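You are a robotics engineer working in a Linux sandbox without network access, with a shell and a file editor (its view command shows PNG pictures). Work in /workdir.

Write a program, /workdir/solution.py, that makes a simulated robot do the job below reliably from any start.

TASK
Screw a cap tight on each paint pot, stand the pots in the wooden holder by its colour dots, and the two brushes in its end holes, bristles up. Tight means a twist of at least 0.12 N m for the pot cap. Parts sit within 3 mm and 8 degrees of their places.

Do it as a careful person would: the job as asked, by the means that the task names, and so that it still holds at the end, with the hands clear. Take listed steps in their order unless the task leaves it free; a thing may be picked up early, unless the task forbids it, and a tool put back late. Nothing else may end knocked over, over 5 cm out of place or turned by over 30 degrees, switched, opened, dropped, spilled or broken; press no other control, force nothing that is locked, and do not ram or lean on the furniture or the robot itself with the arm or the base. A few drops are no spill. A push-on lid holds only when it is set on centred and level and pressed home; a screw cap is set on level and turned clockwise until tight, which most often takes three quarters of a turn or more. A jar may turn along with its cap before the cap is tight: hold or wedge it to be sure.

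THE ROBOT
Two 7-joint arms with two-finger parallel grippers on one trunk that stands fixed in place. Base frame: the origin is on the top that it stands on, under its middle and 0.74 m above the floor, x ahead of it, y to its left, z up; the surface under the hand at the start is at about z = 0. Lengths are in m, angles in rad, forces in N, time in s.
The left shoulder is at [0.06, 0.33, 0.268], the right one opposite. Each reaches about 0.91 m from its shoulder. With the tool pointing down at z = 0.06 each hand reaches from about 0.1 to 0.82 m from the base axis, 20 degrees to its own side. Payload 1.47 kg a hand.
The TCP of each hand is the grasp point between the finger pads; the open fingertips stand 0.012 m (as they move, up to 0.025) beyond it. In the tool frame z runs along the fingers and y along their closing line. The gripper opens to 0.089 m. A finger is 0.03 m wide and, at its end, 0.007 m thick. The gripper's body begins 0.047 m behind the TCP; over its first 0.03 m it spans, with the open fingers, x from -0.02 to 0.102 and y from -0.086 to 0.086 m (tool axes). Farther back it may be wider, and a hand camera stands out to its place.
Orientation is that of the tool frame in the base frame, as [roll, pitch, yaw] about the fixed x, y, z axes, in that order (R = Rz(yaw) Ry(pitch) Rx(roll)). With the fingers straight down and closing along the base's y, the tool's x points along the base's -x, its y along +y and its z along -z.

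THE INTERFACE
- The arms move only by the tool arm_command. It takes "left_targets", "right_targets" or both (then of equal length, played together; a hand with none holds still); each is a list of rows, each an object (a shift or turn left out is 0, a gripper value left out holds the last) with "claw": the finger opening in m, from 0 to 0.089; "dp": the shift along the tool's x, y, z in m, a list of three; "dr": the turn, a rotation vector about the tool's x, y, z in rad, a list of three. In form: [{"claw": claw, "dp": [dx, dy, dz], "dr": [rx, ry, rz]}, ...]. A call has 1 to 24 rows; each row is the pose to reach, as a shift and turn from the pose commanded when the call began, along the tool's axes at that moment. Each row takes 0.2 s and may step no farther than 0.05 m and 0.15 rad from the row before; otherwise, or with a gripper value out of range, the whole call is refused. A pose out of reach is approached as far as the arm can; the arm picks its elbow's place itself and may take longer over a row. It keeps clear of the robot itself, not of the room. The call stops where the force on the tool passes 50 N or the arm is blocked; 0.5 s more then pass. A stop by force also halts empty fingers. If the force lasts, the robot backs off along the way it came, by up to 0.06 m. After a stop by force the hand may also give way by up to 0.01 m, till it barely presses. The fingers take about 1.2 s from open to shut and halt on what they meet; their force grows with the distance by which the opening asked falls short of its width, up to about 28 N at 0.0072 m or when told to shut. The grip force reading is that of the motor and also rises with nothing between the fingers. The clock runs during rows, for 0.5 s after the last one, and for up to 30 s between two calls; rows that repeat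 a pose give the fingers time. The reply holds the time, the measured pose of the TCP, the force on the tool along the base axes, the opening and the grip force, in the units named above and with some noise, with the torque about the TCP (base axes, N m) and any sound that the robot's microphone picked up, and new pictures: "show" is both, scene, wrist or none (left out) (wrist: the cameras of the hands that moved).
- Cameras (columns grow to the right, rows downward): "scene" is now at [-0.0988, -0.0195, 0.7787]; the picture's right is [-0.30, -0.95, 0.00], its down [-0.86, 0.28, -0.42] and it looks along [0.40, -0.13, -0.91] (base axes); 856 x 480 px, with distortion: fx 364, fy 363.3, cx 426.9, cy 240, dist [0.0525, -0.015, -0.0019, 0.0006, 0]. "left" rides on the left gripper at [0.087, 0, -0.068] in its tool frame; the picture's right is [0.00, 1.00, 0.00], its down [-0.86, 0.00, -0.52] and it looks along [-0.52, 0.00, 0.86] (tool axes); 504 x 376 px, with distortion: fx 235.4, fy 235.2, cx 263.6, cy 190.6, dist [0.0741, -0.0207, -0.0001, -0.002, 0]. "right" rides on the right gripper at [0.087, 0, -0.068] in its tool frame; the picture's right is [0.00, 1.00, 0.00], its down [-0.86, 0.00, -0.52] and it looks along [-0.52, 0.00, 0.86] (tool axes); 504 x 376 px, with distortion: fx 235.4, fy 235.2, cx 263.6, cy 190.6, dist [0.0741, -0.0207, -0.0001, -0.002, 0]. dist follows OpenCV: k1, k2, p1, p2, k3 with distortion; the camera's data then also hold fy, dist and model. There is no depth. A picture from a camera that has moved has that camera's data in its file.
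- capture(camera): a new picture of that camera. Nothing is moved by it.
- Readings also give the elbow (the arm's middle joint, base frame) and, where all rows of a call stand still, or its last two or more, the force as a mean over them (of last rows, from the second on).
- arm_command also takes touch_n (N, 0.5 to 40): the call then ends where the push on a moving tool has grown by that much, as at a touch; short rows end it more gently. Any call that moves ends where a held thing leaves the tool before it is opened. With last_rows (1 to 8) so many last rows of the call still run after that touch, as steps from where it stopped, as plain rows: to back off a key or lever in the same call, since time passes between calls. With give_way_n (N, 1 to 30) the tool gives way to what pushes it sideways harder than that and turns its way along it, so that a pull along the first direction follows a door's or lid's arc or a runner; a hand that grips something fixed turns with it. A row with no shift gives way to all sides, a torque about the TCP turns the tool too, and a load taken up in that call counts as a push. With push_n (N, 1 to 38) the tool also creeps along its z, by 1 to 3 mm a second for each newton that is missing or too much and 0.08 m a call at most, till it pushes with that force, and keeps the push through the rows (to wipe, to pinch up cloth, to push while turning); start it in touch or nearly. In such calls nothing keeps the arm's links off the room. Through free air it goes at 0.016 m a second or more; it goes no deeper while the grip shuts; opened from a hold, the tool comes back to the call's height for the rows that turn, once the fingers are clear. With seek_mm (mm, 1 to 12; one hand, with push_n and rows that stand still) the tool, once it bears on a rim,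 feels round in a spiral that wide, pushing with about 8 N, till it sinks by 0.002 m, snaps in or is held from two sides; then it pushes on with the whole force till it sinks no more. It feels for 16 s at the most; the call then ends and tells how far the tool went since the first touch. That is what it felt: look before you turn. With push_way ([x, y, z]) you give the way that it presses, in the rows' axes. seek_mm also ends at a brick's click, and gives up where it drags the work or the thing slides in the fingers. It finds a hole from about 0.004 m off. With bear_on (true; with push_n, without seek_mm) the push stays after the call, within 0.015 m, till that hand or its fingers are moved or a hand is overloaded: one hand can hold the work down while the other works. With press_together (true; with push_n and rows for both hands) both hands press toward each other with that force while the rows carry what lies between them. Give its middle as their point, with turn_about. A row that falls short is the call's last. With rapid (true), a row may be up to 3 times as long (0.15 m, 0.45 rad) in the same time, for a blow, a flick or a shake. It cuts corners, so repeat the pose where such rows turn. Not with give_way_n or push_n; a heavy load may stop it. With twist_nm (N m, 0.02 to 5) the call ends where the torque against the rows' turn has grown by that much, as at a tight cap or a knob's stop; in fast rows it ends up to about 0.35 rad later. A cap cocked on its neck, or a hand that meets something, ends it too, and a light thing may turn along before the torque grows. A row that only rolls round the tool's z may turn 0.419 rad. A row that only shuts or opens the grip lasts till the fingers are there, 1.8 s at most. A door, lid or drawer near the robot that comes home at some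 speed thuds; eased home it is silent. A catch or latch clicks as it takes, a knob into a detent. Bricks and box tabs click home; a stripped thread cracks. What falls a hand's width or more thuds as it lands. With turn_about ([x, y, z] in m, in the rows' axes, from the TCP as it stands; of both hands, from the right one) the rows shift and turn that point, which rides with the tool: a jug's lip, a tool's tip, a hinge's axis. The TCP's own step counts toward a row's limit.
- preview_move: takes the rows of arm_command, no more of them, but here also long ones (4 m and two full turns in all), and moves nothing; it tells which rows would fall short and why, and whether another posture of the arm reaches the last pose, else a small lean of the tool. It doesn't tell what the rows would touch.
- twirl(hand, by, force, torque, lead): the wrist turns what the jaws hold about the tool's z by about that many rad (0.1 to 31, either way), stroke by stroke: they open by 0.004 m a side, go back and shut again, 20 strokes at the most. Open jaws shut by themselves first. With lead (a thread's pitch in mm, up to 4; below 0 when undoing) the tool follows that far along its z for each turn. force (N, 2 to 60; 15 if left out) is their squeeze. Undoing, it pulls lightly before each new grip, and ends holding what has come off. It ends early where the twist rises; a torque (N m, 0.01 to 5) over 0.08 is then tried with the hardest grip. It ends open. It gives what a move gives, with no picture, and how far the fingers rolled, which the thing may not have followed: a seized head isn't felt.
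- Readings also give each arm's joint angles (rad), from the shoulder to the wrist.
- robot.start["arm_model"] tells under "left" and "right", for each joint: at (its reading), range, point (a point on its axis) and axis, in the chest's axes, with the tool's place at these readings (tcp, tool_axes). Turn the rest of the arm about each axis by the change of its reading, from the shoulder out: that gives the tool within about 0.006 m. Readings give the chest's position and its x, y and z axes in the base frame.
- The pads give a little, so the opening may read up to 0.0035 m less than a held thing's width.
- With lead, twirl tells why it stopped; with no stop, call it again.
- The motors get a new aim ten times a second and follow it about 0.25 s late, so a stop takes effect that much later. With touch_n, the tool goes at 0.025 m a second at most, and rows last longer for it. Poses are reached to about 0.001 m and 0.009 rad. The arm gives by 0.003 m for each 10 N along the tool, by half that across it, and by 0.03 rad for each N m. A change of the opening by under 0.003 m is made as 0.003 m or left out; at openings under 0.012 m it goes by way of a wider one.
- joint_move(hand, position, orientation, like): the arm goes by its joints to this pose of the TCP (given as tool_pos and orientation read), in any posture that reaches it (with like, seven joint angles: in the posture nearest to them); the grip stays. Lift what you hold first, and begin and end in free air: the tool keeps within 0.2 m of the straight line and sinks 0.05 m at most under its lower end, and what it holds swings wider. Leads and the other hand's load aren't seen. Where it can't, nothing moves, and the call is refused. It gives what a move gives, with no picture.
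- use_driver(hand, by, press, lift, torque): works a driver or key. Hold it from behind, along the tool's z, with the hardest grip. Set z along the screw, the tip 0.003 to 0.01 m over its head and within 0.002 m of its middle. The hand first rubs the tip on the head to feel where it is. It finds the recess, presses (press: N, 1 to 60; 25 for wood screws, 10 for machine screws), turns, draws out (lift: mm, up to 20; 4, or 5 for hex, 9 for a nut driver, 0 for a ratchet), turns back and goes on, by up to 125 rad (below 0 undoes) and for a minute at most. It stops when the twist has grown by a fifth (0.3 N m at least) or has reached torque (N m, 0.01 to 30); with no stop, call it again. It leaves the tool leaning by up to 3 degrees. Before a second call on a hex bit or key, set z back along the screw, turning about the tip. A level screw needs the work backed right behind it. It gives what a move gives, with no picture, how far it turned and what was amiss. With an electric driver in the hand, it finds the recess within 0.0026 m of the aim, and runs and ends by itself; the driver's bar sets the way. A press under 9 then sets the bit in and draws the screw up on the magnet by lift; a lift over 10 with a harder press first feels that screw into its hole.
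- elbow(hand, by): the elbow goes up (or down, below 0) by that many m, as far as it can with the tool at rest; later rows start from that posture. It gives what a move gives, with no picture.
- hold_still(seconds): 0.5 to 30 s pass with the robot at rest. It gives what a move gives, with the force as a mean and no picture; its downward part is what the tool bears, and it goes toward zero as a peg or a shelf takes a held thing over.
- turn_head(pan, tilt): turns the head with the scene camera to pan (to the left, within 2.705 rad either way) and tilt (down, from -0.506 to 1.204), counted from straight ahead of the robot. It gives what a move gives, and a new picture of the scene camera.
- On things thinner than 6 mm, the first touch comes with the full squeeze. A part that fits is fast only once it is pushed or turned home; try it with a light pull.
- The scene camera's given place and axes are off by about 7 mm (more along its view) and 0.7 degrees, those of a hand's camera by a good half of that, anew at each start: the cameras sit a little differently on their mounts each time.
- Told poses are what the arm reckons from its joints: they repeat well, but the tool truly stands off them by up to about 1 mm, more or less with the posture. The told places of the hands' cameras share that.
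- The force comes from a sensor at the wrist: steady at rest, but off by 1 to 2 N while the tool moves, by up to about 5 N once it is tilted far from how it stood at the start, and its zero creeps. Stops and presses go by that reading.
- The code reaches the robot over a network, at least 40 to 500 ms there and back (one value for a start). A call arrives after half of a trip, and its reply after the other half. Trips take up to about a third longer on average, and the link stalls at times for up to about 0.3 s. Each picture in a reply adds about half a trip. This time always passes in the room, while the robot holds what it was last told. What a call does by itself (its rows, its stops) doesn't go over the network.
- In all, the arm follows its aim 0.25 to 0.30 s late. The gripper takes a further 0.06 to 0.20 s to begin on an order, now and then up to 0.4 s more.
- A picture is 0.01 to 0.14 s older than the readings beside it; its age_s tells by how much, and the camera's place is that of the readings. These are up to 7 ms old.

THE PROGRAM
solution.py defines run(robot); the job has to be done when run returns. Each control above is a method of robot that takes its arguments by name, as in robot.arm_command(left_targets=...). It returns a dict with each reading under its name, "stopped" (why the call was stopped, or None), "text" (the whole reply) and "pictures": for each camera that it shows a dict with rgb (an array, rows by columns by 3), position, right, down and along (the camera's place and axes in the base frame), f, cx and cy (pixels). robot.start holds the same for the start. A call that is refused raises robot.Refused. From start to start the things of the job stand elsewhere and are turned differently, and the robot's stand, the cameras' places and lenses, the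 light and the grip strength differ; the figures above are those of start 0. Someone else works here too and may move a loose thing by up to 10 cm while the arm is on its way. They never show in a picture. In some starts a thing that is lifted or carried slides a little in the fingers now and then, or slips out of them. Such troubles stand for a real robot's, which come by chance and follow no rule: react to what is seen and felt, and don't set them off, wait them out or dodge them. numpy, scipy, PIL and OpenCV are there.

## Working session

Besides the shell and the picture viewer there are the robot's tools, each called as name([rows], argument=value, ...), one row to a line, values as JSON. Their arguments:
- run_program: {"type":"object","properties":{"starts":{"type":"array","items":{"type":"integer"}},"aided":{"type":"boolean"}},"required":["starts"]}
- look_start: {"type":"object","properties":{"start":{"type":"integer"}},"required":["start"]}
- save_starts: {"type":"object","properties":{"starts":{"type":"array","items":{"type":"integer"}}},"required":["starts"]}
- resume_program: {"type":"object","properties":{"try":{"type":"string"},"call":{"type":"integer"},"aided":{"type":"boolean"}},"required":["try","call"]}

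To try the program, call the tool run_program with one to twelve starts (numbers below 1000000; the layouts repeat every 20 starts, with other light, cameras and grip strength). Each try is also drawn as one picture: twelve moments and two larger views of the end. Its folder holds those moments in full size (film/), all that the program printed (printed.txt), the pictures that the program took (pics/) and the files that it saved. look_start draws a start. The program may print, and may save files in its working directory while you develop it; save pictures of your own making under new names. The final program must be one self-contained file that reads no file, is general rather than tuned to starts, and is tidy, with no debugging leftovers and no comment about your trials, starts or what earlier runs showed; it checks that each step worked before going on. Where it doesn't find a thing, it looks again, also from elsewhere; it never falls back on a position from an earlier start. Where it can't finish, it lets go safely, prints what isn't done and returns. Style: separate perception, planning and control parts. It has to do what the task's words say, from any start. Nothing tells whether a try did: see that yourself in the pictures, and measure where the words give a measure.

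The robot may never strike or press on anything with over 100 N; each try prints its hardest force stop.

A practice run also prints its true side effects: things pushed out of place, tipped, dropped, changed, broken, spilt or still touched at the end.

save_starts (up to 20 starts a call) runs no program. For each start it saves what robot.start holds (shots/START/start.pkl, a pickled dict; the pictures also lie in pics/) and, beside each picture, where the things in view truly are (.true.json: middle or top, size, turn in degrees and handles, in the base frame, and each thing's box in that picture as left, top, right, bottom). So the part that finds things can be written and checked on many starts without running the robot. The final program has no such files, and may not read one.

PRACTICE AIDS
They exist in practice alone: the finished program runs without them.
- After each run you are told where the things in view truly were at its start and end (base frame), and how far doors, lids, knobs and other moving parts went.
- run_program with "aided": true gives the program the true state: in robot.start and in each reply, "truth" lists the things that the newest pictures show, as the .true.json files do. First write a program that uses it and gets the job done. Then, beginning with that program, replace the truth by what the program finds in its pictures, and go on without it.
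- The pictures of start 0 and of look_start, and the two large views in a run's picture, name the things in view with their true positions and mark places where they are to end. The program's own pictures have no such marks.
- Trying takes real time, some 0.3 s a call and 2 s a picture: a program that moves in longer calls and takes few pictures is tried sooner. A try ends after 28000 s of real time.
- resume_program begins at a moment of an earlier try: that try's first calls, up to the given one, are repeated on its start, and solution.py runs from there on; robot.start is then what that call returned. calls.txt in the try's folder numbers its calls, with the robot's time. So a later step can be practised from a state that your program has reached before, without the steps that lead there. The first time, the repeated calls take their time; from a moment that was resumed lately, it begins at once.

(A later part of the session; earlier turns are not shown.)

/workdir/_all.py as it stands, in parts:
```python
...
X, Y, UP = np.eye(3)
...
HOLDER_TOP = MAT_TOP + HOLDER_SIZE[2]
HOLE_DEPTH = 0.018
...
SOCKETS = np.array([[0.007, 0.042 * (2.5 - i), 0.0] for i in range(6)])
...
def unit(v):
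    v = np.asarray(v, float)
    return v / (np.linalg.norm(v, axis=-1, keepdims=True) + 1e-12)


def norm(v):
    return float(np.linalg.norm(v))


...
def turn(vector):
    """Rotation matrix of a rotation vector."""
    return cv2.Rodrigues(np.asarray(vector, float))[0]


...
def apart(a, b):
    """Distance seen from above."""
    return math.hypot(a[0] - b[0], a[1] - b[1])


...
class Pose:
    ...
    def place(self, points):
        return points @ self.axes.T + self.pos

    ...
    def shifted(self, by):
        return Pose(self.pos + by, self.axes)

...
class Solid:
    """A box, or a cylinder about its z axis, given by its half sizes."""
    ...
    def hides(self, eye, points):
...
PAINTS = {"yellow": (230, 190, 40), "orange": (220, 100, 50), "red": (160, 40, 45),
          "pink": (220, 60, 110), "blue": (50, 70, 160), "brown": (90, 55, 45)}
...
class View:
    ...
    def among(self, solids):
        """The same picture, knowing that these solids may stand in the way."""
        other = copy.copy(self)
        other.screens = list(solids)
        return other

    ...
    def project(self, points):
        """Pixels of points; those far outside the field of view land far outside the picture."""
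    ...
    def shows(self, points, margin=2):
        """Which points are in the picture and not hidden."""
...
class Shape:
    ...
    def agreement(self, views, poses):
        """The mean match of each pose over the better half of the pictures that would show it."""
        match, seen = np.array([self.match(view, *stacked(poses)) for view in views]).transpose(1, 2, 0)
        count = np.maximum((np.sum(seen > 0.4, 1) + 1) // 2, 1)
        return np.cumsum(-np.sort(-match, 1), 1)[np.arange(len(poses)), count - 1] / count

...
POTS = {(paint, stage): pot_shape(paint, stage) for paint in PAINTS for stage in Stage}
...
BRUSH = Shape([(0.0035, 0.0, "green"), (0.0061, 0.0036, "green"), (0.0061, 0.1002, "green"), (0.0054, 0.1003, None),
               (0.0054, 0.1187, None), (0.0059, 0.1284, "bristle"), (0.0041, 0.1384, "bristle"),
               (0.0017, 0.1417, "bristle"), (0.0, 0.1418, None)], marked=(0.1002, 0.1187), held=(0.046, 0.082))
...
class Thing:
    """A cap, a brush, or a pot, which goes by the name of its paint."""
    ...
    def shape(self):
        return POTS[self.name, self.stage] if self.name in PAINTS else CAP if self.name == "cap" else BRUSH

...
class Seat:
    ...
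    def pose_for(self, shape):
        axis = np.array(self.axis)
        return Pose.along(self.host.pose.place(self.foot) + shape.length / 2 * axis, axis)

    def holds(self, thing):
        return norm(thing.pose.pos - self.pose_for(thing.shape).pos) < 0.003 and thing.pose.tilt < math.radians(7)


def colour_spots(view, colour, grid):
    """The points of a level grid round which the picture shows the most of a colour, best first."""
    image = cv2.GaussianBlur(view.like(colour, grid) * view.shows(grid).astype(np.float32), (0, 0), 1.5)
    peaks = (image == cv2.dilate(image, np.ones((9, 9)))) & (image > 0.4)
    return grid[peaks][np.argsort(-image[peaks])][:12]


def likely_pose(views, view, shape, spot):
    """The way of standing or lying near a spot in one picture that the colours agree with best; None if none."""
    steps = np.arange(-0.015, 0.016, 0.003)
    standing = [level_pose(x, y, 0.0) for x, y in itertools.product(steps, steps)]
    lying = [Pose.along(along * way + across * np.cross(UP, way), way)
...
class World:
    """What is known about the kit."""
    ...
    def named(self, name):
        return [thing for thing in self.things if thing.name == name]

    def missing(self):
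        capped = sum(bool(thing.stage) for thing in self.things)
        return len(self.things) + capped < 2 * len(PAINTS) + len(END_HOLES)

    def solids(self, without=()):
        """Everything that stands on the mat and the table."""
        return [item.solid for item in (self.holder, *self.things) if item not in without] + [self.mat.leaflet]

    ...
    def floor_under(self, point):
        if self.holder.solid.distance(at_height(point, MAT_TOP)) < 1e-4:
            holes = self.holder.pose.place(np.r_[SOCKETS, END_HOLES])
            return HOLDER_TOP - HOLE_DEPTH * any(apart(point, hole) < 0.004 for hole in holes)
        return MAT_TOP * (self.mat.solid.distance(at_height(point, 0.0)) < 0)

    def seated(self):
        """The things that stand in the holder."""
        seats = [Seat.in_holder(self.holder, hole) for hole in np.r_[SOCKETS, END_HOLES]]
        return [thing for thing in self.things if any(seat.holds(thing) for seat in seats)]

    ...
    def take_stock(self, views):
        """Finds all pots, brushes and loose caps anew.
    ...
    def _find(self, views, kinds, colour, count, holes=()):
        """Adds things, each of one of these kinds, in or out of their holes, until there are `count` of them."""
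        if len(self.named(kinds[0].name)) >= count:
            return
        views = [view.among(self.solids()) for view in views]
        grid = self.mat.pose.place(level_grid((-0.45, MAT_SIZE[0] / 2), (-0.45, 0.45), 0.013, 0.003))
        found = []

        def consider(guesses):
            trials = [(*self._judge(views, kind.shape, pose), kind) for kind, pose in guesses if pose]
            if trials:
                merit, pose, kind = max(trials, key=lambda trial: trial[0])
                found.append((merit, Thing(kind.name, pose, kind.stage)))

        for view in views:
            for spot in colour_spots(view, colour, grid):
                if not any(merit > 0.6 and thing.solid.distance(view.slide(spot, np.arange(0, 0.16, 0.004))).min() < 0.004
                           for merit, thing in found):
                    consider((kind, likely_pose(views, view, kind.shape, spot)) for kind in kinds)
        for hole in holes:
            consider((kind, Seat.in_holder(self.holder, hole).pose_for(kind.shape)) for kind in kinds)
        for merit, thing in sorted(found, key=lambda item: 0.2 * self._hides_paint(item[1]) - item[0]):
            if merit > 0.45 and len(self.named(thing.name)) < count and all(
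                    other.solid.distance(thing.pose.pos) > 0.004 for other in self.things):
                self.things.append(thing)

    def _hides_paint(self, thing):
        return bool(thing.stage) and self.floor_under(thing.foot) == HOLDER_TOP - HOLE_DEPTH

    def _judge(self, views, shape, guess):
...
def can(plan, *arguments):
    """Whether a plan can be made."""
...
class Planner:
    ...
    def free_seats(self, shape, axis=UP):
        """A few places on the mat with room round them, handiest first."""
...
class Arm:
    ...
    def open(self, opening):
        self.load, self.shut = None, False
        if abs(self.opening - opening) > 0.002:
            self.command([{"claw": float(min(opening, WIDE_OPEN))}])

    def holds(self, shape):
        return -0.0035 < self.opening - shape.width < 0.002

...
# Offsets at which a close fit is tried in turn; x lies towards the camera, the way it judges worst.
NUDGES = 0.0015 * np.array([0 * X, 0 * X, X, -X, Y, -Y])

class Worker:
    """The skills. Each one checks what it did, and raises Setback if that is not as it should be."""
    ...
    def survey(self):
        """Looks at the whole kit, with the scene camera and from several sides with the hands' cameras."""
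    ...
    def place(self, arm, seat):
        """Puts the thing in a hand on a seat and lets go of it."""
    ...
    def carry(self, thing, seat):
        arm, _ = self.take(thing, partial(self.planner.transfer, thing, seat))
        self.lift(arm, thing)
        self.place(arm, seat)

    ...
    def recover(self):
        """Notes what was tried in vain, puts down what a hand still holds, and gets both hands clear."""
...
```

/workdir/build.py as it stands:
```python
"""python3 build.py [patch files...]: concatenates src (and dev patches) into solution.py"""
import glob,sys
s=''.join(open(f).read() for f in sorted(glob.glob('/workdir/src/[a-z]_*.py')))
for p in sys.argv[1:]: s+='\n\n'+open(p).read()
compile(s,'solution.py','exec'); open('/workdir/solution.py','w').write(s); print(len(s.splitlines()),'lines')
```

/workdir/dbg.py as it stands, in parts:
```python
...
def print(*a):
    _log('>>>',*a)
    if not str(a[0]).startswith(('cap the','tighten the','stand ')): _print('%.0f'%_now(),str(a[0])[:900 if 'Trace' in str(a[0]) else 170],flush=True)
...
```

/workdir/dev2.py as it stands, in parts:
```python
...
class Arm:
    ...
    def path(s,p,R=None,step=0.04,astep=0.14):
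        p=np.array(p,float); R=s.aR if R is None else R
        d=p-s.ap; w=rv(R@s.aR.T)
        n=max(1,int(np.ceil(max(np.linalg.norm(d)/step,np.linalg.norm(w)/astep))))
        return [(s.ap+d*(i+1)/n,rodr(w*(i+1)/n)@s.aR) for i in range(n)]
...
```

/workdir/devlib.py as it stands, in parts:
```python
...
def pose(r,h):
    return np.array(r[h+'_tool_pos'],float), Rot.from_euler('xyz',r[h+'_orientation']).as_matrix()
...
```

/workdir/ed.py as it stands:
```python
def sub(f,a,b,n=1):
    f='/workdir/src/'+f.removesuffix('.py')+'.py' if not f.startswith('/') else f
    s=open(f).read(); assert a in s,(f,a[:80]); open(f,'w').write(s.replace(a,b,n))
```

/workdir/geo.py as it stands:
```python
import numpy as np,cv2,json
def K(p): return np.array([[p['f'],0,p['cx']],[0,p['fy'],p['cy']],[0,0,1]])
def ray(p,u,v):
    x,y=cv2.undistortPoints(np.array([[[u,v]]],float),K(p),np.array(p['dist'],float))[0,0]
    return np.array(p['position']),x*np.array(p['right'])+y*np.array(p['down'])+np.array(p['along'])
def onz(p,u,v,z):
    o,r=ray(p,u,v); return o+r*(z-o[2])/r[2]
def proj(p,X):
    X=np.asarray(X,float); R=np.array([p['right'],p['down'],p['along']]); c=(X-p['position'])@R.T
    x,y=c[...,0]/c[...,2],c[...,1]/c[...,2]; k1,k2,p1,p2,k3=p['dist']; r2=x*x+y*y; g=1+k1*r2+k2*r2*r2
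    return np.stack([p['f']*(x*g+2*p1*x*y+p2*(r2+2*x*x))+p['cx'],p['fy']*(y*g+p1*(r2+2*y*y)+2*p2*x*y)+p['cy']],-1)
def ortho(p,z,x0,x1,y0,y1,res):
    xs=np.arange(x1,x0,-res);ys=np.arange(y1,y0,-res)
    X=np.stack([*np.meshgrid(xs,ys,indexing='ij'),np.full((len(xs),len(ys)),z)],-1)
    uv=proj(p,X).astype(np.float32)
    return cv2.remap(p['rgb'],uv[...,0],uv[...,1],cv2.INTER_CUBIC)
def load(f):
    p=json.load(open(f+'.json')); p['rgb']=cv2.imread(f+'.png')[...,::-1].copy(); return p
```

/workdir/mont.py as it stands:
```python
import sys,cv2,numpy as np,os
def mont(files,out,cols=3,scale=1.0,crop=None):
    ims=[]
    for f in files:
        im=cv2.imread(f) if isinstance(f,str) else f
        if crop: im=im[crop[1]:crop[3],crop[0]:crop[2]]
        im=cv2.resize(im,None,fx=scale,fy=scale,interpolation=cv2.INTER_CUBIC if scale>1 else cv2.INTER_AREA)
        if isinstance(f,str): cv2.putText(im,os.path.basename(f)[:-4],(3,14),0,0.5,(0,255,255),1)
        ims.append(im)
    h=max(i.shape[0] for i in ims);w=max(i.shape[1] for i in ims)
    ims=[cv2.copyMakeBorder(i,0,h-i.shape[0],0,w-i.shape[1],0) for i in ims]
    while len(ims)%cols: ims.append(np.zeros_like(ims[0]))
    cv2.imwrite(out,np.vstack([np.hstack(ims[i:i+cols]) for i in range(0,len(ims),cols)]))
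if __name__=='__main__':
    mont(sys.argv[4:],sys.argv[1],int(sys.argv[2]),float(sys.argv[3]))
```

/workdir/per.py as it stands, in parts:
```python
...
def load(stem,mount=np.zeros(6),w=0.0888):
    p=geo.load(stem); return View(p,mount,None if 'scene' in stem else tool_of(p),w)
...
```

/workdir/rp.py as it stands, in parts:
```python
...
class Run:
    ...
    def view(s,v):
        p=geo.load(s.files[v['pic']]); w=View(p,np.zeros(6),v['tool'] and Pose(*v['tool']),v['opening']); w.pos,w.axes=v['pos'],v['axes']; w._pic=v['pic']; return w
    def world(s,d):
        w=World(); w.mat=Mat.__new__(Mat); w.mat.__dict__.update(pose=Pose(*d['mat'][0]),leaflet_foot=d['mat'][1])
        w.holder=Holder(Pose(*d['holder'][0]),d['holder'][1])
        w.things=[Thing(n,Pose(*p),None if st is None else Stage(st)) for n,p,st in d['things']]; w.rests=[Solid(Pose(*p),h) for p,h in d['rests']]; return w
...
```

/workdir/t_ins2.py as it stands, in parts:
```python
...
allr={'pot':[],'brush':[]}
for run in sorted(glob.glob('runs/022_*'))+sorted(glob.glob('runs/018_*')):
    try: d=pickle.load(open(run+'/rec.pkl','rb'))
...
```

```bash
cd /workdir && sed -n '139,182p' runs/022_start55/log.txt | grep -v travel | cut -c1-150
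```

```text
 439.4 #266  recover 
 439.4 #266    withdraw 
 445.1 #269    withdraw 
 445.1 #269  survey 
 467.5 #287    take_stock: holder [356.7 -25.1  33. ] 0.1
         yellow pot4 [461.8 -56.   32.1] t0 err [ 0.8  0.  -0.1] tilt 0 capz 18
         orange pot4 [ 486.8 -190.9   32.2] t0 err [-0.2  0.1 -0. ] tilt 0 capz 18
         pink pot0 [458.7   8.8  31. ] t0 err [-0.3 -0.2 -0. ] tilt 0
         blue pot0 [ 486.3 -133.3   31. ] t0 err [ 0.3 -0.3 -0. ] tilt 0
         brown pot0 [458.6  77.3  31. ] t0 err [-0.4 -0.7 -0. ] tilt 0
         brush [ 356.9 -260.3   24.7] t90 err [-1.1 -0.3 -0.3] tilt 90
         brush [356.3 209.5  24.7] t90 err [-1.7 -0.5 -0.3] tilt 90
         cap [ 188.2 -104.8   11.9] t22 err [ 0.2  0.2 -1.1] tilt 22
         cap [242.6 -21.7  15.5] t0 err [-0.4  0.3 -0.5] tilt 0
         cap [192.7  97.   13.4] t31 err [-0.3 -0.  -0.6] tilt 31
         cap [467.9 145.5  48.7] t2 err [-1.1 -0.5 -0.3] tilt 0
 510.0 #296    take_stock: holder [356.7 -25.1  33. ] 0.1
         yellow pot4 [461.7 -56.   32.2] t0 err [ 0.7  0.  -0. ] tilt 0 capz 18
         orange pot4 [468.  145.7  32.2] t0 err [-1.  -0.3 -0. ] tilt 0 capz 18
         red pot4 [ 486.8 -190.9   32.2] t0 err [-0.2  0.1 -0. ] tilt 0 capz 18
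         pink pot0 [458.6   8.8  31. ] t0 err [-0.4 -0.2 -0. ] tilt 0
         blue pot0 [ 486.2 -133.3   31. ] t0 err [ 0.2 -0.3 -0. ] tilt 0
         brown pot0 [458.4  77.3  31. ] t0 err [-0.6 -0.7 -0. ] tilt 0
         brush [ 356.8 -260.3   24.7] t90 err [-1.2 -0.3 -0.3] tilt 90
         brush [356.6 209.4  24.7] t90 err [-1.4 -0.6 -0.3] tilt 90
         cap [ 188.2 -105.    12.5] t23 err [ 0.2  0.  -0.5] tilt 22
         cap [242.5 -21.9  15.5] t0 err [-0.5  0.1 -0.5] tilt 0
         cap [192.7  96.8  13.7] t31 err [-0.3 -0.2 -0.3] tilt 31
 510.0 #296  >>> cap the pink pot
```

```bash
cd /workdir && cat t_st.py rp.py t_rp.py
```

```text
"""replays surveys: t_st.py run index... (negative from the end)"""
from rp import *
name=sys.argv[1]; R=Run(name); S=[r for r in R.rec if r['what']=='take_stock']; print(len(S),'surveys')
for k in sys.argv[2:]:
    r=S[int(k)]; r['world']['things']=[(n,p,4 if s==2 and name.startswith('017') else s) for n,p,s in r['world']['things']]
    w=R.world(r['world']); V=[R.view(v) for v in r['views']]; t0=time.process_time(); w.take_stock(V)
    print('survey',k,'%.1f s'%(time.process_time()-t0),len(w.things))
    for t in w.things:
        key={'cap':'cap','brush':'brush'}.get(t.name,'paint pot'); c=t.pose.pos+((0.02195-t.shape.length/2)*t.pose.z if t.stage is not None else 0)
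        T=[x for q in R.calls[max(0,r['n']-25):r['n']] for x in q[2].get('truth') or [] if key in x['name']]
        x=min(T,key=lambda x:norm(c-x['centre']))
        if t.name=='brush' or norm(c-x['centre'])>0.002: print('  ',t,t.stage,t.pose.pos*1e3,'t%.1f'%np.degrees(t.pose.tilt),'err',(c-x['centre'])*1e3,x['tilt'])
ims=[cv2.resize(draw(v,[(t.shape.outline,t.pose) for t in w.things if t.name=='brush' or os.environ.get('ALL')],S=2),(630,470),interpolation=cv2.INTER_AREA) for v in V][:9]
while len(ims)%3: ims.append(ims[0]*0)
cv2.imwrite('m.png',np.vstack([np.hstack(ims[i:i+3]) for i in range(0,len(ims),3)]))
"""replay helpers for runs with rec.pkl"""
from per import *
class Run:
    def __init__(s,name):
        s.dir='/workdir/runs/'+name; d=pickle.load(open(s.dir+'/rec.pkl','rb')); s.rec,s.calls=d['rec'],d['calls']
        s.files=sorted((f[:-4] for f in glob.glob(s.dir+'/pics/*.png') if not os.path.basename(f).startswith('000_')),key=lambda f:int(os.path.basename(f).split('_')[0]))
    def view(s,v):
        p=geo.load(s.files[v['pic']]); w=View(p,np.zeros(6),v['tool'] and Pose(*v['tool']),v['opening']); w.pos,w.axes=v['pos'],v['axes']; w._pic=v['pic']; return w
    def world(s,d):
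        w=World(); w.mat=Mat.__new__(Mat); w.mat.__dict__.update(pose=Pose(*d['mat'][0]),leaflet_foot=d['mat'][1])
        w.holder=Holder(Pose(*d['holder'][0]),d['holder'][1])
        w.things=[Thing(n,Pose(*p),None if st is None else Stage(st)) for n,p,st in d['things']]; w.rests=[Solid(Pose(*p),h) for p,h in d['rests']]; return w
    def at(s,pic,what): return [r for r in s.rec if r['what']==what and r.get('view',{}).get('pic')==pic][0]
def shape_of(k): return CAP if k=='cap' else BRUSH if k=='brush' else POTS[k[0],Stage(k[1])]
"""python3 t_rp.py track|grip [shift mm] runs... : replays the close looks"""
from rp import *
from multiprocessing import Pool
what=sys.argv[1]; PERT=float(sys.argv[2]); names=sys.argv[3:]
def truth_of(name,shape,pose,truth):
    key={'cap':'cap','brush':'brush'}.get(name,'paint pot'); c=pose.pos
    if name in PAINTS: c=pose.pos+(0.02195-shape.length/2)*pose.z
    T=[x for x in truth if key in x['name']]
    if not T: return None
    x=min(T,key=lambda x:norm(np.array(x['centre'])-c))
    C=[y for y in truth if 'cap' in y['name'] and norm(np.subtract(y['centre'],x['centre']))<0.03]
    return (c-x['centre'])*1e3,x.get('tilt'),(1e3*norm(np.subtract(C[0]['centre'],x['centre'])) if C and name in PAINTS else 0)
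def old_stage(st,name): return st if st!=2 or not name.startswith('017') else (1 if what=='track' else 4)
def one(name):
    R=Run(name); out=[]; last=None; rng=np.random.default_rng(1)
    for r in R.rec:
        if r['what']=='track' and r['item'] is not None and not r['screens']: last=None
        if r['what']!=what or r.get('item',0) is None: continue
        if (name=='017_start9' and 47<r['view']['pic']<55) or (name,r['view']['pic']) in (('017_start9',97),('017_start9',98),('017_start22',79),('017_start22',80),('017_start22',81)): continue
        v=R.view(r['view']); t0=time.process_time()
        if what=='track':
            r['world']['things']=[(n,p,old_stage(s,name)) for n,p,s in r['world']['things']]
            w=R.world(r['world']); t=w.things[r['item']]; t.pose=t.pose.shifted(PERT*1e-3*heading(rng.uniform(0,6.28)))
            try: w.track(v,t,[Solid(Pose(*p),h,True) for p,h in r['screens']]); ok=True
            except Setback as e: ok=False
            e=truth_of(t.name,t.shape,t.pose,r['truth']); out.append((name,v._pic,t.name,t.stage and int(t.stage),ok,np.degrees(t.pose.tilt),e,time.process_time()-t0))
        else:
            k=r['shape']; k=k if isinstance(k,str) else (k[0],old_stage(k[1],name)); sh=shape_of(k); g0=Pose(*r['grip']); a=rng.uniform(0,6.28)
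            g1=g0.shifted(PERT*1e-3*np.array([np.cos(a),0,np.sin(a)])) if PERT>=0 else g0.turned(np.radians(PERT)*np.sign(np.cos(a))*Y,g0.pos+sh.held.mean()*g0.z)
            meas=r.get('measured',last is not None and last[0]==k and last[1]); g=grip_in_view(v,sh,g1,meas); last=(k,True); P=v.tool@g; nm=k if isinstance(k,str) else k[0]
            e=truth_of(nm,sh,P,r['truth']); nm2=nm; out.append((name,v._pic,nm,None,norm(g.pos-g0.pos)<0.002 and angle_between(g.z,g0.z)<0.05,np.degrees(P.tilt),e,time.process_time()-t0))
    return out
if __name__=='__main__':
    with Pool(2) as p: res=sum(p.map(one,names),[])
    bad=0
    for n,p,nm,st,ok,tilt,e,dt in res:
        if e is None: continue
        if not ok or norm(e[0][:2])>2.2 or abs(e[0][2])>2 or abs(tilt-e[1])>3.5:
            bad+=1
            if bad<=int(os.environ.get('N',30)): print(n,p,nm,st,'' if ok else 'FAIL/CHANGED','t%.0f'%tilt,e[0],'true tilt',e[1],'capz %.0f'%e[2])
    for kind in ('cap','brush','pot'):
        E=np.array([r[6][0] for r in res if r[6] and (r[2]==kind or (kind=='pot' and r[2] in PAINTS))])
        if len(E): print(kind,len(E),'rms',np.sqrt((E**2).mean(0)))
    print('bad',bad,'of',len(res),'time %.2f'%np.mean([r[7] for r in res]))
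    if what=='track': print(sorted(Counter((r[3],round(r[6][2])) for r in res if r[3] and r[6]).items()))
    else: print('changed',Counter(r[2] if r[2] not in PAINTS else 'pot' for r in res if not r[4]))
```

```bash
cd /workdir && cat per.py | head -20; cat > t_sw.py <<'E'
from rp import *
R=Run(sys.argv[1]); S=[r for r in R.rec if r['what']=='take_stock']; r=S[int(sys.argv[2])]
w=R.world(r['world']); V=[R.view(v) for v in r['views']]
o=World._judge
def j(self,views,shape,guess):
    m,p=o(self,views,shape,guess)
    k=[k for k,s in POTS.items() if s is shape]
    if k and m>0: print(k[0][0],int(k[0][1]),'%.2f'%m,p.pos*1e3,'t%.0f'%np.degrees(p.tilt),'agree %.2f'%shape.agreement(views,[p])[0])
    return m,p
World._judge=j
w.take_stock(V)
ims=[]
for v in V:
    for P in ([.468,.1457,.03],[.4868,-.191,.03]):
        u=v.project(np.array(P)).astype(int); im=np.zeros((60,60,3),np.uint8)
        if v.shows(np.array([P]),30)[0]: im=v.rgb[u[1]-30:u[1]+30,u[0]-30:u[0]+30,::-1].clip(0,255).astype(np.uint8)
        ims.append(cv2.resize(im,None,fx=2.4,fy=2.4,interpolation=cv2.INTER_CUBIC))
cv2.imwrite('m.png',np.vstack([np.hstack(ims[0::2]),np.hstack(ims[1::2])]))
E
python3 t_sw.py 022_start55 1
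```

```text
"""dev helpers: load the source parts and pictures"""
import glob,json,pickle,re,time,os,sys
exec(compile(''.join(open(f).read() for f in sorted(glob.glob('/workdir/src/[a-z]_*.py'))),'/workdir/_all.py','exec'))
open('/workdir/_all.py','w').write(''.join(open(f).read() for f in sorted(glob.glob('/workdir/src/[a-z]_*.py'))))
import geo
from mont import mont
np.set_printoptions(precision=2,suppress=True,linewidth=200)
TRUTH=pickle.load(open('/workdir/truth20.pkl','rb'))
def tool_of(p):
    A=np.array([p['right'],p['down'],p['along']]); C=np.array([[0,1,0],[-0.8555,0,-0.5178],[-0.5178,0,0.8555]])
    R=A.T@C; return Pose(np.array(p['position'])-R@[0.087,0,-0.068],R)
def load(stem,mount=np.zeros(6),w=0.0888):
    p=geo.load(stem); return View(p,mount,None if 'scene' in stem else tool_of(p),w)
def draw(view,items,S=3,box=None):
    im=cv2.resize(np.clip(view.rgb*1.25,0,255).astype(np.uint8)[...,::-1],None,fx=S,fy=S,interpolation=cv2.INTER_CUBIC); allp=[]
    for f,pose in items:
        o=f(pose.local(view.pos)); P=pose.place(o.points); px=view.project(P); sh=view.shows(P); allp.append(px)
        for q,h in zip(px,sh): cv2.circle(im,(int((q[0]+0.5)*S),int((q[1]+0.5)*S)),1 if S>2 else 0,(0,255,0) if h else (0,0,255),-1)
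    if box:
        c=np.concatenate(allp); c=((c.min(0)+c.max(0))/2*S).astype(int); x=int(np.clip(c[0]-box//2,0,im.shape[1]-box)); y=int(np.clip(c[1]-box//2,0,im.shape[0]-box)); im=im[y:y+box,x:x+box]
yellow 1 0.72 [461.74 -55.99  34.1 ] t0 agree 0.83
yellow 4 0.85 [461.75 -55.99  32.15] t0 agree 0.86
orange 1 0.62 [468.29 145.92  34.1 ] t0 agree 0.71
orange 4 0.71 [468.13 145.8   32.15] t0 agree 0.75
orange 1 0.60 [ 486.96 -191.05   34.1 ] t0 agree 0.66
orange 4 0.73 [ 486.76 -190.88   32.15] t0 agree 0.67
red 1 0.63 [ 486.75 -191.22   30.29] t1 agree 0.77
red 4 0.51 [ 486.67 -190.63   32.15] t0 agree 0.38
pink 0 0.81 [458.69   8.84  30.95] t0 agree 0.85
blue 0 0.29 [ 485.59 -131.37   14.1 ] t83 agree 0.41
blue 1 0.28 [466.09 -69.91  52.66] t79 agree 0.51
blue 0 0.29 [ 511.93 -182.33   17.91] t69 agree 0.50
blue 0 0.81 [ 486.26 -133.27   30.95] t0 agree 0.87
brown 0 0.69 [458.59  77.3   30.95] t0 agree 0.78
brown 1 0.59 [468.29 145.92  34.1 ] t0 agree 0.65
brown 4 0.69 [468.14 145.8   32.15] t0 agree 0.70
```

View /workdir/m.png

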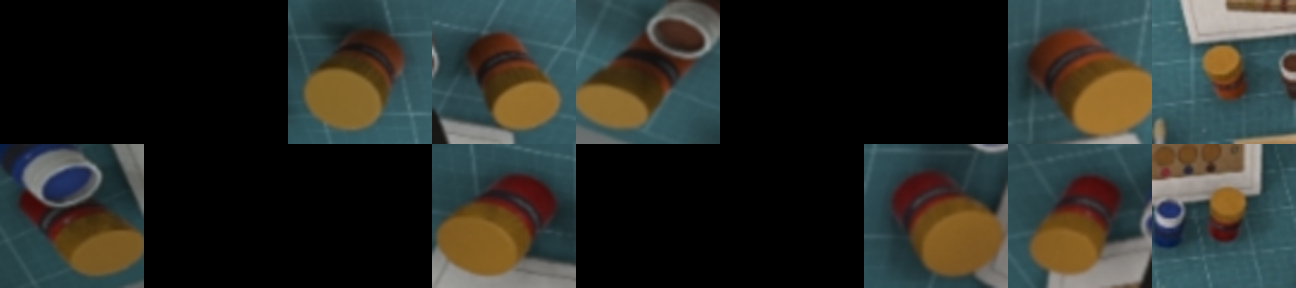

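```bash
cd /workdir && cat > t_pt.py <<'E'
from rp import *
from multiprocessing import Pool
def like(views,pot):
    points,normals=pot.shape.skin[pot.name]; points,normals=pot.pose.place(points),normals@pot.pose.axes.T
    tot=np.zeros(6); A=0
    for v in views:
        sight=v.pos-points; area=np.sum(normals*unit(sight),1).clip(0)*v.shows(points)
        # own cap hides
        if pot.stage: area*=~Solid(pot.pose.shifted((pot.shape.length/2-0.0065)*pot.pose.z),(0.017,0.017,0.0065),True).hides(v.pos,points)
        tot+=[area@v.like(p,points) for p in PAINTS]; A+=area.sum()
    return tot/(A+1e-12),A*1e6
def one(name):
    R=Run(name); out=[]
    idx=[i for i,r in enumerate(R.rec) if r['what']=='take_stock']
    for k,i in enumerate(idx):
        r=R.rec[i]; nx=[x for x in R.rec[i+1:] if 'world' in x]
        if not nx: continue
        w=R.world(nx[0]['world']); V=[R.view(v) for v in r['views']]
        for t in w.things:
            if t.name in PAINTS and t not in w.seated():
                l,A=like([v.among(w.solids(without=[t])) for v in V],t); out.append((name,k,t.name,int(t.stage),l,A))
    return out
if __name__=='__main__':
    names=[os.path.basename(p) for p in sorted(glob.glob('runs/022_*')+glob.glob('runs/018_*')) if os.path.exists(p+'/rec.pkl')]
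    with Pool(2) as p: res=sum(p.map(one,names),[])
    for paint in PAINTS:
        for cap in (0,1):
            L=np.array([r[4] for r in res if r[2]==paint and bool(r[3])==cap]); j=list(PAINTS).index(paint)
            if len(L): print(paint,cap,len(L),'mean',L.mean(0),'worst ratio %.2f'%np.max(np.delete(L,j,1).max(1)/L[:,j]),'own min %.2f'%L[:,j].min())
    for r in res:
        j=list(PAINTS).index(r[2])
        if np.delete(r[4],j).max()/r[4][j]>0.7: print(r)
E
python3 t_pt.py
```

```text
yellow 0 16 mean [0.83 0.   0.   0.   0.   0.  ] worst ratio 0.00 own min 0.78
yellow 1 14 mean [0.72 0.   0.   0.   0.   0.  ] worst ratio 0.00 own min 0.57
orange 0 17 mean [0.   0.68 0.   0.   0.   0.26] worst ratio 0.49 own min 0.64
orange 1 14 mean [0.   0.5  0.05 0.   0.   0.3 ] worst ratio 8.00 own min 0.08
red 0 25 mean [0.   0.   0.75 0.   0.   0.04] worst ratio 0.09 own min 0.70
red 1 6 mean [0.   0.11 0.45 0.   0.   0.02] worst ratio inf own min 0.00
pink 0 27 mean [0.   0.   0.   0.85 0.   0.  ] worst ratio 0.02 own min 0.80
pink 1 3 mean [0.   0.01 0.04 0.71 0.   0.02] worst ratio 0.10 own min 0.58
blue 0 28 mean [0.   0.   0.   0.   0.79 0.  ] worst ratio 0.00 own min 0.73
blue 1 3 mean [0.   0.   0.   0.   0.65 0.01] worst ratio 0.03 own min 0.59
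brown 0 30 mean [0.   0.09 0.   0.   0.   0.68] worst ratio 0.18 own min 0.62
brown 1 1 mean [0.   0.   0.   0.   0.   0.39] worst ratio 0.00 own min 0.39
('018_start7', 4, 'orange', 4, array([0.  , 0.53, 0.  , 0.  , 0.  , 0.38]), np.float64(2368.7708236727526))
('022_start27', 2, 'orange', 4, array([0.  , 0.53, 0.  , 0.  , 0.  , 0.38]), np.float64(2368.802785682017))
('022_start31', 1, 'orange', 4, array([0.  , 0.52, 0.  , 0.  , 0.  , 0.37]), np.float64(2415.7591694483162))
('022_start32', 3, 'red', 4, array([0.  , 0.18, 0.  , 0.  , 0.  , 0.01]), np.float64(166.28120897467917))
('022_start32', 4, 'red', 4, array([0.  , 0.17, 0.  , 0.  , 0.  , 0.01]), np.float64(159.50072735000845))
('022_start44', 1, 'orange', 4, array([0.  , 0.53, 0.  , 0.  , 0.  , 0.38]), np.float64(2386.322826107036))
('022_start55', 1, 'orange', 4, array([0.  , 0.08, 0.66, 0.  , 0.  , 0.03]), np.float64(2087.993291943713))/workdir/t_pt.py:29: RuntimeWarning: divide by zero encountered in divide
  if len(L): print(paint,cap,len(L),'mean',L.mean(0),'worst ratio %.2f'%np.max(np.delete(L,j,1).max(1)/L[:,j]),'own min %.2f'%L[:,j].min())
/workdir/t_pt.py:32: RuntimeWarning: divide by zero encountered in scalar divide
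  if np.delete(r[4],j).max()/r[4][j]>0.7: print(r)
```

```bash
cd /workdir && awk '/stand the red/{f=1} f' runs/022_start32/log.txt | grep -v "travel\|check_load" | cut -c1-130 | sed -n '1,12p;38,110p'
```

```text
1042.5 #610  >>> stand the red pot in the holder
1051.5 #616  track: p104 red pot4 [ 425.6 -318.9   32.1] t0 err [-0.4 -0.9 -0.1] tilt 0 capz 18
1055.9 #619  clasp: right 0.0339 tool [ 425.7 -318.3   64.2]
1059.7 #623  track_holder: p106 [ 356.5 -127.    33. ] -0.12
1061.3 #625  track_holder: p107 [ 356.3 -127.1   33. ] -0.12
1064.7 #626  lower: True off [0.2 0.4 0.2]
1067.1 #628  >>> stand the pink pot in the holder
1072.1 #631  track: p108 pink pot4 [ 489.8 -103.6   32.1] t0 err [-1.2 -0.6 -0.1] tilt 0 capz 18
1076.8 #634  clasp: right 0.0344 tool [ 489.1 -103.4   64.8]
1081.3 #638  track_holder: p110 [ 356.4 -126.7   33. ] -0.12
1082.9 #640  track_holder: p111 [ 356.5 -126.8   33. ] -0.12
1085.8 #641  lower: True off [0.4 0.5 0. ]
1221.5 #732    take_stock: holder [ 356.8 -126.9   33. ] -0.1
         yellow pot4 [364.  -19.6  38.1] t0 err [-1.   1.4 -0.1] tilt 0 capz 18
         orange pot4 [363.6 -61.5  37.7] t4 err [-1.5  0.4 -0.5] tilt 0 capz 18
         red pot4 [ 364.6 -102.9   38.1] t0 err [-0.4  2.1 -0.1] tilt 0 capz 18
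         pink pot4 [ 362.7 -147.4   38.1] t0 err [-0.3 -1.4 -0.1] tilt 0 capz 18
         blue pot4 [ 364.2 -189.6   38.1] t0 err [-0.8 -0.6 -0.1] tilt 0 capz 18
         brown pot4 [ 362.7 -231.6   38.2] t0 err [-1.3 -0.6 -0. ] tilt 0 capz 18
         brush [363.8  23.3  85.3] t1 err [-0.2  0.3 -0.7] tilt 0
         brush [ 363.5 -273.3   86.2] t1 err [-1.5 -0.3  0.2] tilt 0
1221.5 #732  >>> stand the red pot in the holder
1234.0 #736  track: p137 red pot4 [ 364.4 -105.5   38.2] t0 err [-0.6 -0.5 -0. ] tilt 0 capz 18
1238.5 #739  clasp: right 0.0339 tool [ 364.5 -105.1   70.6]
1239.7 #742  track_holder: p139 [ 356.8 -127.    33. ] -0.06
1241.8 #744  track_holder: p140 [ 356.8 -127.1   33. ] -0.06
1244.8 #746  lower: False off [ 0.2  0.  14.8]
1244.8 #747  track_holder: p141 [ 356.9 -126.8   33. ] -0.06
1248.1 #748  lower: True off [-0.2  0.5 -1.1]
1250.3 #750  survey 
1278.0 #770    take_stock: holder [ 357.1 -127.1   33. ] -0.1
         yellow pot4 [364.4 -19.6  38.1] t0 err [-0.6  1.4 -0.1] tilt 0 capz 18
         orange pot4 [363.8 -60.9  37.6] t3 err [-2.3  1.  -0.6] tilt 0 capz 18
         pink pot4 [ 363.1 -147.5   38.1] t0 err [-0.9 -1.5 -0.1] tilt 0 capz 18
         blue pot4 [ 364.5 -189.6   38.1] t0 err [-0.5 -0.6 -0.1] tilt 0 capz 18
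         brown pot4 [ 362.9 -231.6   38.1] t0 err [-1.1 -0.6 -0.1] tilt 0 capz 18
         red pot4 [ 363.1 -101.8   38.1] t0 err [-0.9  2.2 -0.1] tilt 0 capz 18
         brush [364.   23.4  85.1] t1 err [-1.   0.4 -0.9] tilt 0
         brush [ 363.8 -273.4   86.2] t1 err [-1.2 -0.4  0.2] tilt 0
1278.0 #770  >>> stand the orange pot in the holder
1293.1 #774  track: p151 orange pot4 [364.7 -63.   38.2] t0 err [-1.3 -1.  -0. ] tilt 0 capz 18
1297.8 #777  clasp: right 0.0344 tool [364.5 -63.1  70.6]
1299.0 #780  track_holder: p153 [ 357.2 -126.3   33. ] -0.14
1301.7 #782  track_holder: p154 [ 356.8 -126.4   33. ] -0.14
1305.2 #783  lower: True off [ 0.   0.7 -0.3]
1307.6 #785  >>> stand the red pot in the holder
1310.8 #788  track: p155 red pot4 [ 362.9 -104.9   38.2] t0 err [-1.1 -0.9 -0. ] tilt 0 capz 18
1315.7 #791  clasp: right 0.0344 tool [ 362.7 -105.    71. ]
1316.9 #793  SLID [-2.1 -0.5  0.8] 1 deg
1316.9 #794  track_holder: p157 [ 356.5 -126.5   33. ] -0.14
1319.7 #796  track_holder: p158 [ 356.6 -126.6   33. ] -0.14
1323.1 #797  lower: True off [ 0.8  1.  -0.4]
1325.5 #799  survey 
1353.4 #819    take_stock: holder [ 356.8 -127.2   33. ] -0.0
         yellow pot4 [363.8 -20.1  38.2] t0 err [-1.2  1.9 -0. ] tilt 0 capz 18
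         pink pot4 [ 362.8 -147.7   38.1] t0 err [-0.2 -0.7 -0.1] tilt 0 capz 18
         blue pot4 [ 364.2 -189.9   38.1] t0 err [-0.8 -0.9 -0.1] tilt 0 capz 18
         brown pot4 [ 362.7 -231.9   38.2] t0 err [-1.3 -0.9 -0. ] tilt 0 capz 18
         orange pot4 [363.1 -61.9  38.2] t1 err [-0.9  2.1 -0. ] tilt 0 capz 18
         red pot4 [ 364.2 -103.8   38.2] t0 err [-0.8  2.2 -0. ] tilt 0 capz 18
         brush [363.5  22.8  85.5] t0 err [-0.5  0.8 -0.5] tilt 0
         brush [ 363.7 -273.7   86.1] t1 err [-1.3 -0.7  0.1] tilt 0
1353.4 #819  recover 
1353.4 #819    withdraw 
1353.4 #819    withdraw 
1362.4 #820  >>> all done
1362.4 #820  cpu 210.0
```

```bash
cd /workdir && cat > e4.py <<'E'
from ed import sub
sub('e_world','''    def holds(self, thing):
        return norm(thing.pose.pos - self.pose_for(thing.shape).pos) < 0.003 and thing.pose.tilt < math.radians(7)
''','''    def holds(self, thing):
        """A pot that is sunk in a socket has no play, so an offset to the side is mostly an error of measurement."""
        sideways = 1.0 if thing.shape is BRUSH else 0.6
        offset = (thing.pose.pos - self.pose_for(thing.shape).pos) * [sideways, sideways, 1.0]
        return norm(offset) < 0.003 and thing.pose.tilt < math.radians(7)


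def paint_share(views, pot):
    """How much a pot's body looks like its own paint, as a share of the paint that it looks most like."""
    points, normals = pot.shape.skin[pot.name]
    points, normals = pot.pose.place(points), normals @ pot.pose.axes.T
    areas = [np.sum(normals * unit(view.pos - points), 1).clip(0) * view.shows(points) for view in views]
    seen = {paint: sum(area @ view.like(paint, points) for view, area in zip(views, areas)) for paint in PAINTS}
    return seen[pot.name] / (max(seen.values()) + 1e-12)
''')
sub('e_world','''                found.append((merit, Thing(kind.name, pose, kind.stage)))
''','''                thing = Thing(kind.name, pose, kind.stage)
                shows_paint = thing.name in PAINTS and not self._doubt(thing)
                found.append((merit * (paint_share(views, thing) ** 2 if shows_paint else 1.0), thing))
''')
sub('e_world','key=lambda item: 0.2 * self._hides_paint(item[1]) - item[0])','key=lambda item: self._doubt(item[1]) - item[0])')
sub('e_world','''    def _hides_paint(self, thing):
        return bool(thing.stage) and self.floor_under(thing.foot) == HOLDER_TOP - HOLE_DEPTH
''','''    def _doubt(self, thing):
        """A capped pot in a socket hides its paint; least doubt is had of one by a dot of its colour."""
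        if not thing.stage or self.floor_under(thing.foot) != HOLDER_TOP - HOLE_DEPTH:
            return 0.0
        own_socket = self.holder.pose.place(SOCKETS[self.holder.paints.index(thing.name)])
        return 0.15 if apart(thing.foot, own_socket) < 0.01 else 0.35
''')
sub('i_work','np.array([0 * X, 0 * X, X, -X, Y, -Y])','np.array([0 * X, 0 * X, -X, X, Y, -Y])')
E
python3 e4.py; python3 t_sw.py 022_start55 1 | tail -0; ALL=1 python3 t_st.py 022_start55 1; cat > t_all.py <<'E'
"""replays all surveys of the given runs; prints what differs from the truth"""
from rp import *
from multiprocessing import Pool
def one(job):
    name,k=job; R=Run(name); r=[r for r in R.rec if r['what']=='take_stock'][k]
    w=R.world(r['world']); V=[R.view(v) for v in r['views']]; t0=time.process_time(); w.take_stock(V); dt=time.process_time()-t0
    out=[]
    caps=[q[2]['truth'] for q in R.calls[max(0,r['n']-40):r['n']] if q[2].get('truth')][-len(V):]
    full=[T for T in caps if sum('paint pot' in x['name'] for x in T)==6]
    for t in w.things:
        key={'cap':'cap','brush':'brush'}.get(t.name,'paint pot'); c=t.pose.pos+((0.02195-t.shape.length/2)*t.pose.z if t.stage is not None else 0)
        T=[x for q in caps for x in q if key in x['name']]
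        if t.name in PAINTS and full: T=[[x for x in full[-1] if key in x['name']][list(PAINTS).index(t.name)]]
        x=min(T,key=lambda x:norm(c-x['centre']))
        if norm(c-x['centre'])>0.0035 or abs(np.degrees(t.pose.tilt)-x['tilt'])>6: out.append('%s %s %s t%.0f err %s %s'%(t,t.stage,t.pose.pos*1e3,np.degrees(t.pose.tilt),(c-x['centre'])*1e3,x['tilt']))
    return name,k,len(V),dt,w.missing(),out
if __name__=='__main__':
    jobs=[(n,k) for n in sys.argv[1:] for k in range(sum(r['what']=='take_stock' for r in Run(n).rec))]
    with Pool(2) as p: res=p.map(one,jobs,1)
    for n,k,nv,dt,miss,out in res:
        if miss or out: print(n,k,nv,'MISSING' if miss else '',out)
    print(len(res),'surveys, mean %.1f s'%np.mean([r[3] for r in res]))
E
time python3 t_all.py $(cd runs; ls -d 022_*)
```

```text
5 surveys
survey 1 25.9 s 11
   brush None [ 356.91 -260.25   24.7 ] t90.0 err [-1.09 -0.25 -0.3 ] 90
   brush None [356.32 209.52  24.7 ] t90.0 err [-1.68 -0.48 -0.3 ] 90
30 surveys, mean 18.3 sException ignored on flushing sys.stdout:
BrokenPipeError: [Errno 32] Broken pipe

real	4m45.648s
user	9m15.372s
sys	0m1.324s
```

```bash
cd /workdir && cat > p_flip.py <<'E'
def _run(robot):
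    w=Worker(robot); w.survey()
    caps=sorted(w.world.named('cap'),key=lambda c:(c.pose.tilt>0.1,-c.pose.pos[0]))
    def put(thing,tilts):
        for tilt in tilts:
            for az in (90,-90,0,180):
                axis=turn(math.radians(az)*UP)@turn(math.radians(tilt)*Y)@UP
                for seat in w.planner.free_seats(thing.shape,axis):
                    if can(w.planner.transfer,thing,seat):
                        print('put',tilt,az); w.carry(thing,seat); return
    for thing,tilts in ((caps[0],(118,112)),(caps[1],(90,)),(w.world.named('brush')[0],(90,))):
        try: put(thing,tilts)
        except Setback as e: print('setback',e); w.recover()
    w.survey()
E
python3 build.py dbg.py p_flip.py
```

```text
2168 lines
```

run_program(starts=[0], aided=true)

```text
start 0: the program ran to its end; ended at 147 s after 73 calls; force stops 0; side effects: none; picture: runs/023_start0/film.png
truly, at the start (base frame, m): paint pot middle [0.409, -0.159, 0.031], turned -90.0 degrees; paint pot middle [0.406, 0.054, 0.031], turned 86.0 degrees; paint pot middle [0.395, -0.312, 0.031], turned 163.0 degrees; paint pot middle [0.409, -0.091, 0.031], turned -80.0 degrees; paint pot middle [0.409, -0.228, 0.031], turned -103.0 degrees; paint pot middle [0.389, -0.009, 0.031], turned -54.0 degrees; chubby brush middle [0.308, 0.11, 0.025], turned -90.0 degrees; chubby brush middle [0.308, -0.36, 0.025], turned -90.0 degrees; pot cap middle [0.1, 0.038, 0.007], turned -102.0 degrees; pot cap middle [0.214, -0.023, 0.016], turned 130.0 degrees; pot cap middle [0.156, -0.115, 0.016], turned -64.0 degrees; pot cap middle [0.159, -0.193, 0.016], turned 94.0 degrees; pot cap middle [0.239, -0.24, 0.016], turned 5.0 degrees; pot cap middle [0.179, -0.282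, 0.016], turned 6.0 degrees; paints leaflet middle [0.571, -0.125, 0.142], turned -90.0 degrees; paint holder middle [0.307, -0.125, 0.021], turned -90.0 degrees
truly, at the end (base frame, m): paint pot middle [0.409, -0.159, 0.031], turned -90.0 degrees; paint pot middle [0.406, 0.054, 0.031], turned 86.0 degrees; paint pot middle [0.395, -0.312, 0.031], turned 163.0 degrees; paint pot middle [0.409, -0.091, 0.031], turned -80.0 degrees; paint pot middle [0.409, -0.228, 0.031], turned -103.0 degrees; paint pot middle [0.389, -0.009, 0.031], turned -54.0 degrees; chubby brush middle [0.182, 0.104, 0.015], turned 0.0 degrees; chubby brush middle [0.308, -0.36, 0.025], turned -90.0 degrees; pot cap middle [0.1, 0.038, 0.007], turned -102.0 degrees; pot cap middle [0.214, -0.023, 0.016], turned 130.0 degrees; pot cap middle [0.156, -0.115, 0.016], turned -64.0 degrees; pot cap middle [0.159, -0.193, 0.016], turned 94.0 degrees; pot cap middle [0.239, -0.24, 0.016], turned 5.0 degrees; pot cap middle [0.179, -0.282, 0.016], turned 6.0 degrees; paint holder middle [0.307, -0.125, 0.021], turned -90.0 degrees; paints project board middle [0.412, -0.125, 0.013], turned -90.0 degrees
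38 put
81 setback
93 put
```

```bash
cd /workdir && grep -v "travel" runs/023_start0/log.txt | sed -n '17,60p' | cut -c1-170
```

```text
         cap [ 238.7 -239.9   15.5] t0 err [-0.3  0.1 -0.5] tilt 0
  37.5 #27  >>> put 90 90
  73.1 #32  track: p9 cap [213.2 -22.1  15.5] t0 err [-0.8  0.9 -0.5] tilt 0
  80.6 #34  >>> setback the fingers met something on the way to the cap
  80.6 #34  recover 
  80.6 #34    withdraw 
  80.6 #34    withdraw 
  92.7 #39  >>> put 90 90
 101.2 #43  track: p10 brush [306.9 110.3  24.7] t90 err [-1.1  0.3 -0.3] tilt 90
 106.7 #46  clasp: right 0.0115 tool [305.6 111.4  46.4]
 108.0 #48  check_load: p11 grip [ 7.8 -0.  21.5] z [ 55.5   0.3 -14.1] brush [305.9 111.7  64.6] t91 err [-2.1  0.7 -1.4] tilt 90
 112.2 #50  check_load: p12 grip [ 7.6  0.4 21.4] z [ 55.5  -0.2 -14.3] brush [183.6 102.8  39.4] t90 err [ 0.6 -1.2 -0.6] tilt 89
 114.7 #51  lower: True off [ 0.1 -0.1 -0.5]
 117.2 #53  survey 
 146.5 #73    take_stock: holder [ 307.3 -125.5   33. ] -0.2
         yellow pot0 [ 408.7 -159.2   31. ] t0 err [-0.3 -0.2 -0. ] tilt 0
         orange pot0 [407.2  53.1  31. ] t0 err [ 1.2 -0.9 -0. ] tilt 0
         red pot0 [ 395.1 -312.5   31. ] t0 err [ 0.1 -0.5 -0. ] tilt 0
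         pink pot0 [409.8 -91.7  31. ] t0 err [ 0.8 -0.7 -0. ] tilt 0
         blue pot0 [ 408.8 -227.6   31. ] t0 err [-0.2  0.4 -0. ] tilt 0
         brown pot0 [390.1 -10.   31. ] t0 err [ 1.1 -1.  -0. ] tilt 0
         brush [ 307.1 -360.5   24.7] t90 err [-0.9 -0.5 -0.3] tilt 90
         brush [183.3 103.1  15.1] t90 err [ 1.3 -0.9  0.1] tilt 90
         cap [ 156.6 -115.4   15.5] t0 err [ 0.6 -0.4 -0.5] tilt 0
         cap [100.8  37.8   6.5] t0 err [ 0.8 -0.2 -0.5] tilt 0
         cap [ 158.9 -193.1   15.5] t0 err [-0.1 -0.1 -0.5] tilt 0
         cap [ 178.8 -282.1   15.5] t0 err [-0.2 -0.1 -0.5] tilt 0
         cap [215.4 -23.6  15.5] t0 err [ 1.4 -0.6 -0.5] tilt 0
         cap [ 238.7 -240.1   15.5] t0 err [-0.3 -0.1 -0.5] tilt 0
 146.5 #73  cpu 124.7
```

```bash
cd /workdir && sed -n '28,36p' runs/023_start0/log.txt | cut -c1-200; python3 - <<'E'
import pickle,numpy as np
d=pickle.load(open('/workdir/runs/023_start0/rec.pkl','rb'))
for i in range(29,36):
    c=d['calls'][i]; r=c[2]
    print(i,c[0],{k:r[k] for k in r if k.startswith('left') and k.split('_',1)[1] in('tool_pos','orientation','wrist_force','moment','grip_width')} if 'left_tool_pos' in r else '',r.get('stopped'))
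    if 'left_tool_pos' in r: print('    R',r['right_tool_pos'],r['right_orientation'],r['right_wrist_force'])
E
```

```text
         cap [ 238.7 -239.9   15.5] t0 err [-0.3  0.1 -0.5] tilt 0
  37.5 #27  >>> put 90 90
  37.5 #27  travel r [226.5 -30.2  35.7] az150 tilt60 c4.17 o52 q[ 0.6  0.4  0.   2.4  0.9  1.2 -2.8]
  73.1 #32  track: p9 cap [213.2 -22.1  15.5] t0 err [-0.8  0.9 -0.5] tilt 0
  80.6 #34  >>> setback the fingers met something on the way to the cap
  80.6 #34  recover 
  80.6 #34    withdraw 
  80.6 #34    withdraw 
  88.5 #37      travel r [ 340.1 -570.   250. ] az0 tilt0 c0.00 o88 q[-0.7 -0.4  0.   2.3 -0.   1.2 -0.7]
29 arm_command {'left_tool_pos': [0.3402, 0.3903, 0.2502], 'left_orientation': [-3.138, 0.003, -0.002], 'left_wrist_force': [0.4, -0.3, -0.2], 'left_moment': [0.04, 0.06, 0.0], 'left_grip_width': 0.0888} None
    R [0.2813, -0.0616, 0.0988] [-3.133, -1.047, 2.609] [0.2, -0.8, 0.9]
30 arm_command {'left_tool_pos': [0.3402, 0.3903, 0.2502], 'left_orientation': [-3.138, 0.003, -0.002], 'left_wrist_force': [0.4, -0.3, -0.2], 'left_moment': [0.05, 0.07, 0.0], 'left_grip_width': 0.0888} None
    R [0.2813, -0.0616, 0.0988] [-3.133, -1.045, 2.609] [0.4, -0.9, 0.7]
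31 capture  None
32 arm_command {'left_tool_pos': [0.3402, 0.3903, 0.2502], 'left_orientation': [-3.138, 0.003, -0.002], 'left_wrist_force': [0.5, -0.4, -0.3], 'left_moment': [0.06, 0.07, 0.0], 'left_grip_width': 0.0888} None
    R [0.2721, -0.0561, 0.0909] [3.135, -1.049, 2.623] [0.4, -0.7, 0.7]
33 arm_command {'left_tool_pos': [0.3402, 0.3903, 0.2502], 'left_orientation': [-3.138, 0.003, -0.002], 'left_wrist_force': [0.3, -0.3, -0.2], 'left_moment': [0.06, 0.04, 0.0], 'left_grip_width': 0.0888} stopped in row 8 (right hand): the force on the tool changed by as much as was asked; the commanded pose now lies on the row's line, as far along as the tool got
    R [0.2274, -0.0308, 0.0401] [3.135, -1.045, 2.623] [0.1, -0.9, 0.7]
34 arm_command {'left_tool_pos': [0.3402, 0.3903, 0.2502], 'left_orientation': [-3.138, 0.003, -0.002], 'left_wrist_force': [0.4, -0.4, -0.3], 'left_moment': [0.06, 0.05, 0.0], 'left_grip_width': 0.0888} None
    R [0.2654, -0.0527, 0.0648] [3.133, -1.047, 2.623] [0.2, -1.0, 0.5]
35 arm_command {'left_tool_pos': [0.3402, 0.3903, 0.2502], 'left_orientation': [-3.138, 0.003, -0.002], 'left_wrist_force': [0.3, -0.3, -0.3], 'left_moment': [0.04, 0.05, 0.0], 'left_grip_width': 0.0888} None
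    R [0.2656, -0.0528, 0.115] [3.133, -1.047, 2.623] [0.2, -0.8, 0.8]
```

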